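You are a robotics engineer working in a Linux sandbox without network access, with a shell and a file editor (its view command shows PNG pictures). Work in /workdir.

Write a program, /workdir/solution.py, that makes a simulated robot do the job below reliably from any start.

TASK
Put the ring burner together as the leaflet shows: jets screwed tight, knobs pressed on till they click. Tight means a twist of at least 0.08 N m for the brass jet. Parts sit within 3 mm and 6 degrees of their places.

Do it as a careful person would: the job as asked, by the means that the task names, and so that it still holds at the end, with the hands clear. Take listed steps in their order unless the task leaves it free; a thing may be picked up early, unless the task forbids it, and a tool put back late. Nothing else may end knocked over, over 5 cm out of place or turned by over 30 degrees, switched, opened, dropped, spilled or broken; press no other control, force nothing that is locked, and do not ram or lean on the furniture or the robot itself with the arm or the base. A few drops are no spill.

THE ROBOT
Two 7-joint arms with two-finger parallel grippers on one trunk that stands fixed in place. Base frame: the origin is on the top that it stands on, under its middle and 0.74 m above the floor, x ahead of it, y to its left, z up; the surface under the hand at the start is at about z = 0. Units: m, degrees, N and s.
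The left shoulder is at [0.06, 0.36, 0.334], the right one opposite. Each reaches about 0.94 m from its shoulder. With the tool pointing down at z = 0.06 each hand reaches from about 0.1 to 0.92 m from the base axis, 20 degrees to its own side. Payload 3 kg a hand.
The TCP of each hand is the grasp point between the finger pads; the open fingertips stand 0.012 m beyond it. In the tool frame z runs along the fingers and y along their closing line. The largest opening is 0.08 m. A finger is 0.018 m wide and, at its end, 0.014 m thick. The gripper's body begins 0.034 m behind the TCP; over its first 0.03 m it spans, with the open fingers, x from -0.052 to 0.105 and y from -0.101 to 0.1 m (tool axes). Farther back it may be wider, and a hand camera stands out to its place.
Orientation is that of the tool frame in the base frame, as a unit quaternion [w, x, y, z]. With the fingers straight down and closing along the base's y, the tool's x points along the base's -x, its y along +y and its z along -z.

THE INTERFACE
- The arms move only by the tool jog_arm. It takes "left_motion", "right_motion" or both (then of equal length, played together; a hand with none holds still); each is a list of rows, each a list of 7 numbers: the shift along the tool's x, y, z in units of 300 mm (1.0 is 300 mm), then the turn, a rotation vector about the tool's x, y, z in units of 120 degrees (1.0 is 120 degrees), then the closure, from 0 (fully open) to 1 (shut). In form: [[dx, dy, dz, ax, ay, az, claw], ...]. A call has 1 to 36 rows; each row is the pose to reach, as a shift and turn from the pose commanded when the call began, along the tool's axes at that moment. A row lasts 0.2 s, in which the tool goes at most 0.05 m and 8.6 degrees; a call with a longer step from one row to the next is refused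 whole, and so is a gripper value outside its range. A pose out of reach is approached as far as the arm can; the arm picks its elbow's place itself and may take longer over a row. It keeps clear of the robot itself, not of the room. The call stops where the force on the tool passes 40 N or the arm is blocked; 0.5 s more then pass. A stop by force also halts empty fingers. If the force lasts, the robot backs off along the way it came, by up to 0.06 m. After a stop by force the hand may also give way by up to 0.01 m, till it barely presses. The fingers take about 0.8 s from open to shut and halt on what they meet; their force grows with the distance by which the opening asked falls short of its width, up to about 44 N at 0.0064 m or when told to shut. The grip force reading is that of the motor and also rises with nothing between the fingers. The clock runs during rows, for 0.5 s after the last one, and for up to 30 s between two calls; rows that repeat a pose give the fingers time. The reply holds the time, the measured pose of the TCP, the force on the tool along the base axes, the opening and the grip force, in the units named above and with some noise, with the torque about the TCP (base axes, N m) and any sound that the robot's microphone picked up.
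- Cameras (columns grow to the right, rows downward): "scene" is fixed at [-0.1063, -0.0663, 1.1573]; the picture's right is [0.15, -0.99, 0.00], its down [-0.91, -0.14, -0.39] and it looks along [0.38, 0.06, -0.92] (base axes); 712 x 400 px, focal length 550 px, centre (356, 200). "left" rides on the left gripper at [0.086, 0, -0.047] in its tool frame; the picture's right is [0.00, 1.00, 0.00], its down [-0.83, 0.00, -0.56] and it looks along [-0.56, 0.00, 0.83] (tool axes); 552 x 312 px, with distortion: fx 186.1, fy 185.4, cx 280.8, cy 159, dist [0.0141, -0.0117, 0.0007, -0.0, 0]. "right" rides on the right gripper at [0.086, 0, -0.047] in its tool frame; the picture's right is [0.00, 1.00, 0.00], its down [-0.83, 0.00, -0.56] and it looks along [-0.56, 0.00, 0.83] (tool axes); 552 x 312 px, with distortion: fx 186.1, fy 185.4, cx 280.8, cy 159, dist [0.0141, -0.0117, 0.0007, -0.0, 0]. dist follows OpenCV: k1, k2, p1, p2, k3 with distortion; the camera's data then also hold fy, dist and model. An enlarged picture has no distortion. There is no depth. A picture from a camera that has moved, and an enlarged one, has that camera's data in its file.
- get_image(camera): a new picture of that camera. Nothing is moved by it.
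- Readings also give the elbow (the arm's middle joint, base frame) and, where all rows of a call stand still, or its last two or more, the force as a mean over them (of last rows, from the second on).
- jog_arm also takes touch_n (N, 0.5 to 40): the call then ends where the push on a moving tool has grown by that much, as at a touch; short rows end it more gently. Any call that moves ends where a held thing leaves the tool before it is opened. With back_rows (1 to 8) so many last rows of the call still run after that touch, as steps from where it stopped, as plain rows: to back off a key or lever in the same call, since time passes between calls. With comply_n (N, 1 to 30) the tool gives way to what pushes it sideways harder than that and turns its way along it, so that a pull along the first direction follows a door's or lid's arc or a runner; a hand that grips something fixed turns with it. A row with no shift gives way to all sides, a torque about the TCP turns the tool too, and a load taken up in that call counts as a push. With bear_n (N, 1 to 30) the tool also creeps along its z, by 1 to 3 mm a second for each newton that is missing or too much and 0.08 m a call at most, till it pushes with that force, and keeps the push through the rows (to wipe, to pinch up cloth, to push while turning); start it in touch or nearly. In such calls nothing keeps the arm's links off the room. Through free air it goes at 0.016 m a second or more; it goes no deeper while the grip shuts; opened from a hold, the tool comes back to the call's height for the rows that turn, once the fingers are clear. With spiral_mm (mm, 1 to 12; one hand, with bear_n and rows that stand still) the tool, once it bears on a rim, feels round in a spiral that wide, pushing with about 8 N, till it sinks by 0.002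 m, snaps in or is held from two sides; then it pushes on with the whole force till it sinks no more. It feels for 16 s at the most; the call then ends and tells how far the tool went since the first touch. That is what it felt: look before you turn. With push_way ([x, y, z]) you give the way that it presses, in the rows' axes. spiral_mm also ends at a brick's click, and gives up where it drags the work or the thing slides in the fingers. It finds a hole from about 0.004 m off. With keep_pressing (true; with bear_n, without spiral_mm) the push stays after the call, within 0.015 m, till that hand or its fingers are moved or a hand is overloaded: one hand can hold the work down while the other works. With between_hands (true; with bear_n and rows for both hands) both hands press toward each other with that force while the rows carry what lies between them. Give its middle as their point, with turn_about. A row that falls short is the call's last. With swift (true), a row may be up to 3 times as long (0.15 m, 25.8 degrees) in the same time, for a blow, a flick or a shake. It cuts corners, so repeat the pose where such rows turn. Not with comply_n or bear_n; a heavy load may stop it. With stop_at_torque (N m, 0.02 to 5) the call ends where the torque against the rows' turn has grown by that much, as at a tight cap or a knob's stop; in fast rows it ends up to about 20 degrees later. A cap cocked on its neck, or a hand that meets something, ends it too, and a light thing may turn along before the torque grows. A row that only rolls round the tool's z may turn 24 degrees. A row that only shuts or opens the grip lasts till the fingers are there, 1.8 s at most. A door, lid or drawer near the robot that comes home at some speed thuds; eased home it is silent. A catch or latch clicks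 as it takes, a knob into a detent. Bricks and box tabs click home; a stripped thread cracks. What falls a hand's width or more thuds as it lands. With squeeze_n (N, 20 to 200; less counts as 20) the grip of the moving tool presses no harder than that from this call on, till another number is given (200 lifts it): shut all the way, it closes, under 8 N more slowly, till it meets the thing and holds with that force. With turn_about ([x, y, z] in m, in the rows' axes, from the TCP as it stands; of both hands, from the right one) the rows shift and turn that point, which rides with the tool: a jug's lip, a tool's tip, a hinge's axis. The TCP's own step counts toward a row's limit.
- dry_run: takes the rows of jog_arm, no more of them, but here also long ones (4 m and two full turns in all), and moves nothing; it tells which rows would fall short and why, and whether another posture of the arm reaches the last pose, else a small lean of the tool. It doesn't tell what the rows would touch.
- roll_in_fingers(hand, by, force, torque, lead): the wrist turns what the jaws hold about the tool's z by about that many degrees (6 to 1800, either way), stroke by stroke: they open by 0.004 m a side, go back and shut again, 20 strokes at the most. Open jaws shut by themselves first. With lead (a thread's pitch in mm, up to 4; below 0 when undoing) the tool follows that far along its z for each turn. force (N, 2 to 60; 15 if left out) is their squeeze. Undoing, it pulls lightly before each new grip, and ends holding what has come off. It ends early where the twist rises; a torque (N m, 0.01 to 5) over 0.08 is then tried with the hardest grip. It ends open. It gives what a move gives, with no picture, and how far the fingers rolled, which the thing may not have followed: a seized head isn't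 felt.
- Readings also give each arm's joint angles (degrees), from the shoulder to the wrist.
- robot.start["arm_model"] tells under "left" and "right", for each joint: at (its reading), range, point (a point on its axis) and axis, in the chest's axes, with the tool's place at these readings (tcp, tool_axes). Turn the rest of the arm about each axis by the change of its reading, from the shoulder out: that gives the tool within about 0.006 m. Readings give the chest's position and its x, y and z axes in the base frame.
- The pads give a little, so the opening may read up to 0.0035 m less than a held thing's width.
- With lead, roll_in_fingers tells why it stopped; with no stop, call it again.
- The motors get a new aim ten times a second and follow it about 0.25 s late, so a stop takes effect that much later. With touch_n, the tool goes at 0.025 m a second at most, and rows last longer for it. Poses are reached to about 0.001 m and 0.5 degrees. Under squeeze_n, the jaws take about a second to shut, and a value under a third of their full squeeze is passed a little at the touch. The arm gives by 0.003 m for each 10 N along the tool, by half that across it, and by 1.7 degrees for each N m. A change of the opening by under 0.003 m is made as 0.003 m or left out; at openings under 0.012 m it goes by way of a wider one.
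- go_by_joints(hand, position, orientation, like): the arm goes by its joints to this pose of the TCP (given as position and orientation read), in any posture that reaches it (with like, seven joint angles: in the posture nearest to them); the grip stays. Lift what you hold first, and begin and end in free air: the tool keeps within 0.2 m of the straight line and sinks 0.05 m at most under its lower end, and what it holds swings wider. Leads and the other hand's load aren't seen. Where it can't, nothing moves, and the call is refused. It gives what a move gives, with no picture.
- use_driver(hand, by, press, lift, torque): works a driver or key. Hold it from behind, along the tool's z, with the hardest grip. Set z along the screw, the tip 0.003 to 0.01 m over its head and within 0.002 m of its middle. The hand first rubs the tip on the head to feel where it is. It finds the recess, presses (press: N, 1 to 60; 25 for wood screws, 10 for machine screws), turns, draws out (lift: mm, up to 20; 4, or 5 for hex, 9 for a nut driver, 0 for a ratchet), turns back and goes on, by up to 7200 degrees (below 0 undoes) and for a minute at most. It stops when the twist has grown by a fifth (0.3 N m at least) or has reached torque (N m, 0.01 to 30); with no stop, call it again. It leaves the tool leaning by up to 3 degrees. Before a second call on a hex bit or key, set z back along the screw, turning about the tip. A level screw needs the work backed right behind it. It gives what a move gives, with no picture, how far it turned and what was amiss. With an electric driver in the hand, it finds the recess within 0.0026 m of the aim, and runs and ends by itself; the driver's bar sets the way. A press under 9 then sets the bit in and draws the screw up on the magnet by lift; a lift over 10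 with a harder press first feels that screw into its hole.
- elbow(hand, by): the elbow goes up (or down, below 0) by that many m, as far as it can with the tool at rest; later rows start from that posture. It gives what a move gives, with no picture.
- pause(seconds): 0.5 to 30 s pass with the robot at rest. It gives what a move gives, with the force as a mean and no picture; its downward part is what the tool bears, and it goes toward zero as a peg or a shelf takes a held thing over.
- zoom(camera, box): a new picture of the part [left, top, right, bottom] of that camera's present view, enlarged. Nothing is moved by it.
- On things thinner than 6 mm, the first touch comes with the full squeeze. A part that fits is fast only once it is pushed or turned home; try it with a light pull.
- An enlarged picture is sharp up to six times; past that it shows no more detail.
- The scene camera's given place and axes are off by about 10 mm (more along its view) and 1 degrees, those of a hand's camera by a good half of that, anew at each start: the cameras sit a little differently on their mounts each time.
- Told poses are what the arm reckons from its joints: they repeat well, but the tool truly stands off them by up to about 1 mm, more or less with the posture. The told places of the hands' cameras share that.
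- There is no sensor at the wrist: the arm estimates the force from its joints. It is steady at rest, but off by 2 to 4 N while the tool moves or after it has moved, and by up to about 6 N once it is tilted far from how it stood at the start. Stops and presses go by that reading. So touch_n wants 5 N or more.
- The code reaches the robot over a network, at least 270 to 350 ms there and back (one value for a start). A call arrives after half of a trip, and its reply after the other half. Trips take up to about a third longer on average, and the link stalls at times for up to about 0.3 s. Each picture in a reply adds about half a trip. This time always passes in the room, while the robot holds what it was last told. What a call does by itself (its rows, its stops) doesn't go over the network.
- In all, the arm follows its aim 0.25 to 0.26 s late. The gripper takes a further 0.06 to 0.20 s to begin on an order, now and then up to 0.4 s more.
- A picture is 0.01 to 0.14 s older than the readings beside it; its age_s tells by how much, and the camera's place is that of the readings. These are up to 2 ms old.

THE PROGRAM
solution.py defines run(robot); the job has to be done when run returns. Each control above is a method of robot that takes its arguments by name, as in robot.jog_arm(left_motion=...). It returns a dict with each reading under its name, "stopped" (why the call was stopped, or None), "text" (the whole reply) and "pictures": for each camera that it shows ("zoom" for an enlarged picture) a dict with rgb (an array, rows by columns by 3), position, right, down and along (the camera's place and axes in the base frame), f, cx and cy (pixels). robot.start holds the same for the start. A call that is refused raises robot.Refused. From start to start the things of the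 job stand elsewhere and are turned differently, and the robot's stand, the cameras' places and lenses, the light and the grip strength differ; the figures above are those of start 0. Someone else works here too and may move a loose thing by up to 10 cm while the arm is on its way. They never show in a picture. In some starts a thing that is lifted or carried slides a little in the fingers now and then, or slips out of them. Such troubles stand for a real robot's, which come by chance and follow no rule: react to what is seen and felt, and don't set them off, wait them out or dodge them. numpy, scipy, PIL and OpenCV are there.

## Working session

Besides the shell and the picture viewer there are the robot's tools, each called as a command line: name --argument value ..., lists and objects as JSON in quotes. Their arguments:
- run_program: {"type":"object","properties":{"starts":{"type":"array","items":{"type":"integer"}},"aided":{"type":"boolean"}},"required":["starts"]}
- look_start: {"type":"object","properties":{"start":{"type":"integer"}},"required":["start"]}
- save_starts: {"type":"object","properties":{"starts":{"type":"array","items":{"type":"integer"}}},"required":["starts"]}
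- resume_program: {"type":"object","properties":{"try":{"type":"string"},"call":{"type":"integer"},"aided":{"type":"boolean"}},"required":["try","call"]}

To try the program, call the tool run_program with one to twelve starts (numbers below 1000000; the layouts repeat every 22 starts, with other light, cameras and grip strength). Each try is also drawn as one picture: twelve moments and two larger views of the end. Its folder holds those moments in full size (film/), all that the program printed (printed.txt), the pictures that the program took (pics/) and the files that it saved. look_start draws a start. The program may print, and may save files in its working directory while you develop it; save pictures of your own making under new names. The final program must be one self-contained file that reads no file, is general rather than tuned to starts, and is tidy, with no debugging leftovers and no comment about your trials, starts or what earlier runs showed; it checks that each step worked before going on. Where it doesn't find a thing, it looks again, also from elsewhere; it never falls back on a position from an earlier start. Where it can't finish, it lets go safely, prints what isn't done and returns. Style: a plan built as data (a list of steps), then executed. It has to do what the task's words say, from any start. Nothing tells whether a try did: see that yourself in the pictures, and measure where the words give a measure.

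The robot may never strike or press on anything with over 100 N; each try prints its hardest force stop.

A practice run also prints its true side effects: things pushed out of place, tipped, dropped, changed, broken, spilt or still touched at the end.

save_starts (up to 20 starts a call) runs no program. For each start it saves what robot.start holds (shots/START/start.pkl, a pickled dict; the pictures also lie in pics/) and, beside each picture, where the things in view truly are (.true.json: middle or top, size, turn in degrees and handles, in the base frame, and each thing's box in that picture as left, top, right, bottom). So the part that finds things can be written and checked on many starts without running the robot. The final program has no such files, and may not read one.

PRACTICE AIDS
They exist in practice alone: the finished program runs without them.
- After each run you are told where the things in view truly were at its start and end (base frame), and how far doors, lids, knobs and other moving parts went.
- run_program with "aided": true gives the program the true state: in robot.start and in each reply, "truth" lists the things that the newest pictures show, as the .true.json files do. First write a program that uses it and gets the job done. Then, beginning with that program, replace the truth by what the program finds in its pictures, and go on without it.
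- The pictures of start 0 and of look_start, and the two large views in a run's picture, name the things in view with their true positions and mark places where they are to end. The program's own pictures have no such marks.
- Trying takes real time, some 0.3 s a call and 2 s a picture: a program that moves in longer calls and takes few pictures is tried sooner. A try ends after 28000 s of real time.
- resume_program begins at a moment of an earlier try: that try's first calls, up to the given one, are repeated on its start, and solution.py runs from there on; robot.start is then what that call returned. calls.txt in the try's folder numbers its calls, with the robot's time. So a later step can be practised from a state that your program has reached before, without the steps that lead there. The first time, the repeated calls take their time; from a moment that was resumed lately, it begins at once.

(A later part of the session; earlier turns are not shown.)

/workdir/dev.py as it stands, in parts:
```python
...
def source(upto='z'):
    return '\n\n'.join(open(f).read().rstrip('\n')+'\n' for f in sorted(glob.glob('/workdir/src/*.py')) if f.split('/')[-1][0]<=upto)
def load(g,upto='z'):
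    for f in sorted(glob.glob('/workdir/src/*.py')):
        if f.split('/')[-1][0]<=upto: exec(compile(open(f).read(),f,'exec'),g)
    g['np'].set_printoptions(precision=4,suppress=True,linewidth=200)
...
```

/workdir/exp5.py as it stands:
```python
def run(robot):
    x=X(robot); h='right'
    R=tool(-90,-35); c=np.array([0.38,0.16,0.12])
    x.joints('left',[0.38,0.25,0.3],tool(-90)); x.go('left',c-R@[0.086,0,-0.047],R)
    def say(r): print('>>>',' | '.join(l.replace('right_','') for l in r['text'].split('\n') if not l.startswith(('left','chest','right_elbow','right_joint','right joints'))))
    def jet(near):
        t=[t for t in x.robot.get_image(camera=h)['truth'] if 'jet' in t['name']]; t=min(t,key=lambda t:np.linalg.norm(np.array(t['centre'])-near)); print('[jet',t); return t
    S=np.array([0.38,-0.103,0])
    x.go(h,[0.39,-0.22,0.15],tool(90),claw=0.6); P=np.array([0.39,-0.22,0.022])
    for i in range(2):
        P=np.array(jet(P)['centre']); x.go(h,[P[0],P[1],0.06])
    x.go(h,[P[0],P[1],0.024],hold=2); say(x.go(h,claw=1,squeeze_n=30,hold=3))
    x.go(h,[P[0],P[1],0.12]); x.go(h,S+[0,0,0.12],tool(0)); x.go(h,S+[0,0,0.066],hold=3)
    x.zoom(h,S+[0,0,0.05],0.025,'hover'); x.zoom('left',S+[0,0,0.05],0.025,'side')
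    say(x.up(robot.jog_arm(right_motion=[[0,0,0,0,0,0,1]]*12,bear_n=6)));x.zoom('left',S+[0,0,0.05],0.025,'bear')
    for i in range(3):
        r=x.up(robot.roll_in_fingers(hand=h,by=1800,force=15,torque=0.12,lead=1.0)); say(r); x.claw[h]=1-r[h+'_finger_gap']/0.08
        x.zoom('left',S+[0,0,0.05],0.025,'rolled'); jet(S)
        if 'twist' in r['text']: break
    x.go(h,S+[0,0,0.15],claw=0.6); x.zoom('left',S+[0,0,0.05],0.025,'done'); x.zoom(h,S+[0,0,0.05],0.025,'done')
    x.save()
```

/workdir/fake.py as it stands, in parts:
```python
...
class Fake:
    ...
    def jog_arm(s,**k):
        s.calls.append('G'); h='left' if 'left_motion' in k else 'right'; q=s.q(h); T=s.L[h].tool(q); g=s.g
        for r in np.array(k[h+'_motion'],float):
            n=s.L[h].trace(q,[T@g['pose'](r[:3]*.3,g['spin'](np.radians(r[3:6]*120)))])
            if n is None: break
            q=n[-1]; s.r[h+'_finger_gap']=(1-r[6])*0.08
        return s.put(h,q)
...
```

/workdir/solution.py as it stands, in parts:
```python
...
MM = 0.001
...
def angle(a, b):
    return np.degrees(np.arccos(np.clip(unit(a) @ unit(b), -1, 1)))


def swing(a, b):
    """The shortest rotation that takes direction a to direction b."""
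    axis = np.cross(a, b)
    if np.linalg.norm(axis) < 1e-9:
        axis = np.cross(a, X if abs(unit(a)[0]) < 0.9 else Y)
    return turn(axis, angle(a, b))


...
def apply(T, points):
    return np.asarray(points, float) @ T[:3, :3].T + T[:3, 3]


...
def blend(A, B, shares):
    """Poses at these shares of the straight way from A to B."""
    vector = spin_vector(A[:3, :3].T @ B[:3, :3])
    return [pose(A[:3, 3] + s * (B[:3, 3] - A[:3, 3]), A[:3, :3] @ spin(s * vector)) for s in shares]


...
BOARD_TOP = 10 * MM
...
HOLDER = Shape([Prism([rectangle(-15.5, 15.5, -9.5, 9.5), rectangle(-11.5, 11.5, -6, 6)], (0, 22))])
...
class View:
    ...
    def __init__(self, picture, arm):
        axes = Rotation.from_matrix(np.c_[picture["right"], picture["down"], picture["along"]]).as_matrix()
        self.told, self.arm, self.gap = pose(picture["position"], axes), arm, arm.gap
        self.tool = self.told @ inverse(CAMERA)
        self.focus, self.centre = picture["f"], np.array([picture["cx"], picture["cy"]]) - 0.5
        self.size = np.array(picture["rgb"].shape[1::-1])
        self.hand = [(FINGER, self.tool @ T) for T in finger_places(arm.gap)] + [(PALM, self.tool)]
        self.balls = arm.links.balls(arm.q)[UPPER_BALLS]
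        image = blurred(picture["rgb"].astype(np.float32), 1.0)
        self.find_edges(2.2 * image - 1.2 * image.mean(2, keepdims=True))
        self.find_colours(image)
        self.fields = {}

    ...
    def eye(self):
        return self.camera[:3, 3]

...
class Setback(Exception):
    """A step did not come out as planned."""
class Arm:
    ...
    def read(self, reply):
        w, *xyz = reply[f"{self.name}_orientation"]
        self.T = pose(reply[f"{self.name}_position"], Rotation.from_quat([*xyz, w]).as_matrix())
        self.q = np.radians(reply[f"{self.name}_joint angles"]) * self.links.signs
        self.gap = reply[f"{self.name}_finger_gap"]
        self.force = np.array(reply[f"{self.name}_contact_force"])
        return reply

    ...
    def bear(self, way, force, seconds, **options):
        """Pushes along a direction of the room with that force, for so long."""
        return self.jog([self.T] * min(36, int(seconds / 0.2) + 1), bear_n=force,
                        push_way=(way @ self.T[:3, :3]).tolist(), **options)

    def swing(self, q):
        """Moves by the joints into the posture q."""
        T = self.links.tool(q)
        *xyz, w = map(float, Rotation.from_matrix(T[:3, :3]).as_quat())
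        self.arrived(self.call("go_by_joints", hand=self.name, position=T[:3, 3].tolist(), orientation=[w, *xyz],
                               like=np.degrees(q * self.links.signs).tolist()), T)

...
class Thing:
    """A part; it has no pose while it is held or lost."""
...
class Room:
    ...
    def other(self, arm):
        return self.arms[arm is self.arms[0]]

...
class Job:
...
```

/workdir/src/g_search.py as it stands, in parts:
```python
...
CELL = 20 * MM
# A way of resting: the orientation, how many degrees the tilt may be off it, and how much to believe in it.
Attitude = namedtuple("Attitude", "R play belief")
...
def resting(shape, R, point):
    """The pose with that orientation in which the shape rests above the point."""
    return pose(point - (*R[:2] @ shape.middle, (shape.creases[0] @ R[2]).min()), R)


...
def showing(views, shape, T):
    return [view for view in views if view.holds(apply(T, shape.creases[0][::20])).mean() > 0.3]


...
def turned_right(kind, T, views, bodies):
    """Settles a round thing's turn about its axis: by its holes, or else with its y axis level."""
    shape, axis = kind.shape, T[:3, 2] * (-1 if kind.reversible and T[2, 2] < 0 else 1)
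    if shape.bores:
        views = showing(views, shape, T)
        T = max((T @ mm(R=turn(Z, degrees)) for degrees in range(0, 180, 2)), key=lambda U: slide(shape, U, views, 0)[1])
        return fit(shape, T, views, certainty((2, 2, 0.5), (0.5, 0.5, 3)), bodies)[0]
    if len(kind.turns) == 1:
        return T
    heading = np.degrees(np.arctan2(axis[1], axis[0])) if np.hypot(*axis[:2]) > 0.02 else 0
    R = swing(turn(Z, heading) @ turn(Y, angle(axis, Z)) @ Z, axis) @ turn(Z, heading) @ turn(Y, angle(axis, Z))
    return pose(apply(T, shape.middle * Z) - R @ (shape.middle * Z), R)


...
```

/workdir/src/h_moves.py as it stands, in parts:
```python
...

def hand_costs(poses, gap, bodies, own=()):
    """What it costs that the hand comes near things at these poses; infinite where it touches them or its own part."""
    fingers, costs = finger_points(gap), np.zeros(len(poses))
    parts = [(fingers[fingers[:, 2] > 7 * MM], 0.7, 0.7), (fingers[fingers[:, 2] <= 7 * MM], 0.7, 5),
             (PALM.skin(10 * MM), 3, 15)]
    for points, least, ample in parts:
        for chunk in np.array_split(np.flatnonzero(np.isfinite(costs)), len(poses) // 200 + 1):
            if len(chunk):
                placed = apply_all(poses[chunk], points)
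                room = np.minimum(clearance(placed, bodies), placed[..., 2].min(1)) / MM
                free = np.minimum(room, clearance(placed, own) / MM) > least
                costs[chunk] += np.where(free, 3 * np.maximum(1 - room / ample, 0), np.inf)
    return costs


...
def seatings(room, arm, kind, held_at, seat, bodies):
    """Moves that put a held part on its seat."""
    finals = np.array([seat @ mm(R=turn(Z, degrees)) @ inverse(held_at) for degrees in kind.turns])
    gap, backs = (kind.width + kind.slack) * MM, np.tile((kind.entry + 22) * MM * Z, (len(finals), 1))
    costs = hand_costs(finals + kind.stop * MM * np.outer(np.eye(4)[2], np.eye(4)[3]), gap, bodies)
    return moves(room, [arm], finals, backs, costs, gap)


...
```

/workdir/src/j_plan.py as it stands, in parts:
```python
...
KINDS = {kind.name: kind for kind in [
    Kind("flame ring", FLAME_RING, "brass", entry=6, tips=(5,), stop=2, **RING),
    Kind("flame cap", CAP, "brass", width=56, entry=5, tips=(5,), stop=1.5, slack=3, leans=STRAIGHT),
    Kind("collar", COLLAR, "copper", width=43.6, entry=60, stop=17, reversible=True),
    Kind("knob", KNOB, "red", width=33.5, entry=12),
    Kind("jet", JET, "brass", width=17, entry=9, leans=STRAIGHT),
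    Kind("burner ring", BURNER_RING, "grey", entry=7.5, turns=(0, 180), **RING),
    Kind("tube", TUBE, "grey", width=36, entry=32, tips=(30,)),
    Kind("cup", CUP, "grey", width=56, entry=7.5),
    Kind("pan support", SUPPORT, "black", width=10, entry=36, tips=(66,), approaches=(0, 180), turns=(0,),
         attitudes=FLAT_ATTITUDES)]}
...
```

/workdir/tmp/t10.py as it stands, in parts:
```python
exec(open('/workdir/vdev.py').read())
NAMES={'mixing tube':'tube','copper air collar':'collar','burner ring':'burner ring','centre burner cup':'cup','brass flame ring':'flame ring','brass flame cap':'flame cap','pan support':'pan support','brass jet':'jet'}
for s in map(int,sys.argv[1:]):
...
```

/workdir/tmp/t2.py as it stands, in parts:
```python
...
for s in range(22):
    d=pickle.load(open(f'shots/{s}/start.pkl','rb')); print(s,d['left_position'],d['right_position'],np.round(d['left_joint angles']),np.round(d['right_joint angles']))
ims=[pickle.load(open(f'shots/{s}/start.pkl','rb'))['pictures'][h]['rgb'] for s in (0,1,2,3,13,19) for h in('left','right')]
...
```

```bash
cd /workdir; ls runs | tail -30 | tr '\n' ' '; ls runs/012_start0 runs/012_start0/pics 2>/dev/null | head -30; d=$(ls -d runs/01* | tail -1); echo $d; ls $d; ls $d/pics | head; head -20 $d/calls.txt; du -sh runs; df -h /workdir | tail -1
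```

```text
002_start1 004_start0 005_start0 006_start0 007_start0 008_start0 009_start0 010_start0 011_start0 011_start19 011_start2 012_start1 012_start10 012_start11 012_start12 012_start13 012_start3 012_start4 012_start5 012_start6 012_start7 012_start8 012_start9 013_start14 013_start15 013_start16 013_start17 013_start18 013_start20 013_start21 runs/013_start21
calls.txt
film
film.png
log.pkl
pics
printed.txt
solution.py
000_left.json
000_left.png
000_right.json
000_right.png
000_scene.json
000_scene.png
004_zoom.json
004_zoom.png
005_zoom.json
005_zoom.png
1 3.2 s go_by_joints
2 6.2 s go_by_joints
3 6.5 s zoom
4 7.1 s zoom
5 7.6 s zoom
6 8.1 s zoom
7 11.9 s go_by_joints
8 12.3 s zoom
9 12.8 s zoom
10 13.3 s zoom
11 13.7 s zoom
12 16.8 s go_by_joints
13 17.2 s zoom
14 17.6 s zoom
15 18.1 s zoom
16 18.6 s zoom
17 22.3 s go_by_joints
18 23.5 s jog_arm
19 23.8 s zoom
20 25.3 s jog_arm
559M	runs
/dev/vda        252G  2.3G   79G   3% /
```

```bash
cd /workdir; python - <<'E'
import re
def sub(f,a,b):
    s=open(f).read(); assert s.count(a)==1,(f,a,s.count(a)); open(f,'w').write(s.replace(a,b))
sub('src/g_search.py','''    shape, axis = kind.shape, T[:3, 2] * (-1 if kind.reversible and T[2, 2] < 0 else 1)
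    if shape.bores:
        views = showing(views, shape, T)
''','''    shape, axis = kind.shape, T[:3, 2] * (-1 if kind.reversible and T[2, 2] < 0 else 1)
    if shape.bores:
        views = showing(views, shape, T)
''')
sub('src/h_moves.py','''def hand_costs(poses, gap, bodies, own=()):''','''def hand_costs(poses, gap, bodies, own=(), least=0.7):''')
sub('src/h_moves.py','''7 * MM], 0.7, 0.7), (fingers[fingers[:, 2] <= 7 * MM], 0.7, 5),''','''7 * MM], least, 0.7), (fingers[fingers[:, 2] <= 7 * MM], least, 5),''')
sub('src/h_moves.py','''np.eye(4)[3]), gap, bodies)''','''np.eye(4)[3]), gap, bodies, least=-1)''')
sub('src/j_plan.py','tips=(30,)','tips=(30, 18, 8)')
E
cat > hook.py <<'E'
# ---- dev hook (not part of the final program)
import base64, pickle, time, traceback, zlib
DEV = pickle.loads(zlib.decompress(base64.b85decode(DEVDATA)))
NAMES={'mixing tube':'tube','copper air collar':'collar','burner ring':'burner ring','centre burner cup':'cup','brass flame ring':'flame ring','brass flame cap':'flame cap','pan support':'pan support','brass jet':'jet'}
class D: n=0; t=0; truth=[]; views=[]; depth=0; f=open('log.txt','w'); job=None; cpu=time.process_time()
def log(*a): print(f'{D.n:4d} {D.t:6.1f} '+' '*D.depth+' '.join(map(str,a)),file=D.f,flush=True)
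def f3(v): return '('+' '.join(f'{x*1000:.1f}' for x in v)+')'
def fT(T): return 'None' if T is None else f3(T[:3,3])+f' t{angle(T[:3,2],Z):.1f}'
class Spy:
    def __init__(s,r): s.r=r; s.start=r.start; s.Refused=r.Refused
    def __getattr__(s,name):
        def call(**k):
            D.n+=1
            try: rep=getattr(s.r,name)(**k)
            except s.Refused as e: log('REFUSED',name,e); raise
            D.t=rep.get('time',D.t)
            if rep.get('truth'): D.truth=rep['truth']
            if name not in('zoom','dry_run'):
                h=k.get('hand') or ('left' if 'left_motion' in k else 'right')
                opt={a:(np.round(b,2).tolist() if a=='push_way' else b) for a,b in k.items() if a not in('left_motion','right_motion','hand','position','orientation','like')}
                w,*xyz=rep[h+'_orientation']; R=Rotation.from_quat([*xyz,w]).as_matrix()
                extra=[l for l in rep['text'].split('\n') if not any(l.startswith(p) for p in('left_','right_','time','chest','truth'))]
                log('.',name[:4],h[0],len(k.get(h+'_motion',[])) or '',opt or '',f3(rep[h+'_position']),f't{angle(R[:,2],-Z):.0f}','F',np.round(rep[h+'_contact_force']).astype(int).tolist(),f"g{rep[h+'_finger_gap']*1000:.1f}",rep['stopped'] or '',' '.join(extra)[:400])
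            return rep
        return call
def versus(kind,T):
    tt=[x for x in D.truth if isinstance(x,dict) and NAMES.get(x['name'])==kind.name]
    if T is None or not tt: return ''
    m=apply(T,kind.shape.middle); b=min(tt,key=lambda x:np.linalg.norm(m-x['centre']))
    return f"err {f3(m-b['centre'])} true tilt {b['tilt']}" if np.linalg.norm(m-b['centre'])<0.04 else 'no truth near'
def note(tag,arm,kind,T):
    D.views.append(dict(n=D.n,tag=tag,hand=arm.name,T=arm.T,q=arm.q,gap=arm.gap,mount=arm.mount,kind=kind.name,pose=T,frame=D.job.room.frame,held=arm.held and (arm.held.kind.name,arm.held_at),
        things=[(t.kind.name,t.T,t.fitted) for t in D.job.room.things],holders=list(D.job.room.holders),oq=D.job.room.other(arm).q,truth=D.truth))
    pickle.dump(D.views,open('views.pkl','wb'))
def trace(cls,name,after=None):
    raw=cls.__dict__[name]; fn=getattr(cls,name)
    def w(*a,**k):
        log('>',name,*[x.name for x in a if isinstance(x,Step)]); D.depth+=1; r=None; t=time.process_time()
        try: r=fn(*a,**k); return r
        except Setback as e: log('! '+str(e)); raise
        finally:
            D.depth-=1
            if after:
                try: after(r,*a[1:])
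                except Exception as e: log('hook',repr(e))
            if time.process_time()-t>8: log('< cpu',name,round(time.process_time()-t))
    setattr(cls,name,w)
def a_spot(r,arm,th): log('= spot',r,fT(th.T),versus(th.kind,th.T)); note('spot',arm,th.kind,th.T)
def a_held(r,arm): T=arm.T@arm.held_at; log('= held',f3(arm.held_at[:3,3]),np.degrees(arm.held_at[:3,2]).round(1),versus(arm.held.kind,T)); note('held',arm,arm.held.kind,T)
def a_seat(r,arm,step): log('= seat off',f3(r[:3,3]-(D.job.room.frame@step.seat)[:3,3])); note('seat',arm,step.kind,r)
def a_check(r,arm,step,th): log('= check',th.T is not None and f3(th.T[:3,3]-(D.job.room.frame@step.seat)[:3,3]),fT(th.T),versus(th.kind,th.T)); note('check',arm,th.kind,th.T)
def a_plan(r,*a): r and log('= plan',r[0].arm.name,f'cost {r[0].cost:.1f} aim {r[1]} final',f3(r[0].final[:3,3]),f'tilt {np.degrees(np.arcsin(r[0].final[2,0])):.0f} gap {r[0].gap*1000:.0f}')
for n,a in dict(take_stock=None,spot=a_spot,measure_held=a_held,measure_seat=a_seat,grasp=None,let_go=None,set_down=None,bring=None,lower=None,check=a_check,fit_part=None).items(): trace(Job,n,a)
trace(Planner,'pick',a_plan)
real_run=run
def run(robot):
    t0=time.time(); key=tuple(np.round(robot.start['left_position'],3))+tuple(np.round(robot.start['right_position'],3)); c=DEV.get(key); spy=Spy(robot); init=Job.__init__; carry=Job.carry_out
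    def new_init(s,*a):
        init(s,*a); D.job=s
        if c and CACHE:
            for arm in s.room.arms: arm.mount=c['mount'][arm.name]
            s.room.frame=c['frame']
            for name,Ts in c['found'].items():
                for T in Ts:
                    s.room.things.append(Thing(KINDS[name],T))
                    if name=='pan support': s.room.holders.append(resting(HOLDER,swing(T[:3,2],Z)@T[:3,:3],np.r_[T[:2,3],BOARD_TOP]))
    def new_carry(s,step):
        if c and c['s'] in ONLY and not any(w in step.name for w in ONLY[c['s']]): return
        if time.time()-t0>LIMIT: raise Setback('dev time limit')
        try: carry(s,step)
        except Setback as e:
            if not GO_ON: raise
            print('GIVEN UP',step.name,e)
    Job.__init__=new_init; Job.carry_out=new_carry
    try: real_run(spy)
    except Exception: print(traceback.format_exc()[-900:]); log(traceback.format_exc())
    print(f'real {time.time()-t0:.0f} cpu {time.process_time()-D.cpu:.0f} sim {D.t:.0f} calls {D.n}')
E
cat > mk.py <<'E'
"""python mk.py 'python settings' : builds solution.py with the dev hook"""
import sys,pickle,zlib,base64,numpy as np,dev,os
dev.load(globals(),'a')
if not os.path.exists('data/keys.pkl'):
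    K={}
    for s in range(22):
        st=pickle.load(open(f'data/survey{s}.pkl','rb'))['start']; K[s]=tuple(np.round(st['left_position'],3))+tuple(np.round(st['right_position'],3))
    pickle.dump(K,open('data/keys.pkl','wb'))
K=pickle.load(open('data/keys.pkl','rb')); assert len(set(K.values()))==22; C={}
for s in range(22):
    m={h:pickle.load(open(f'data/mount{s}{h}.pkl','rb')) for h in('left','right')}
    C[K[s]]=dict(s=s,mount={h:m[h][0] for h in m},frame=blend(m['left'][1],m['right'][1],[.5])[0],found=pickle.load(open(f'data/found{s}.pkl','rb')))
s=dev.source()+f"\n\nDEVDATA={base64.b85encode(zlib.compress(pickle.dumps(C)))!r}\nCACHE=True; GO_ON=True; ONLY={{}}; LIMIT=3000\n"+open('hook.py').read()+'\n'+'\n'.join(sys.argv[1:])+'\n'
compile(s,'solution.py','exec'); open('solution.py','w').write(s); print('built',len(s))
E
python mk.py "ATTEMPTS=2; LIMIT=420
ONLY={s:['jet'] for s in (0,1,2)}; ONLY.update({s:['middle tube','middle collar','cup','cap'] for s in (3,4,5)}); ONLY.update({s:['right tube','left tube','ring'] for s in (7,8,10)}); ONLY.update({s:['support 1','support 3','knob'] for s in (11,12,13)})"; cat tmp/o1 tmp/o2
```

```text
built 150235
0 19 159s collar 2.2mm t0/25
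1 19 161s 
2 19 168s pan support 5.2mm t5/0
3 19 145s pan support 4.6mm t1/0
11 19 151s 
12 19 162s 
13 19 139s 
14 19 160s 
```

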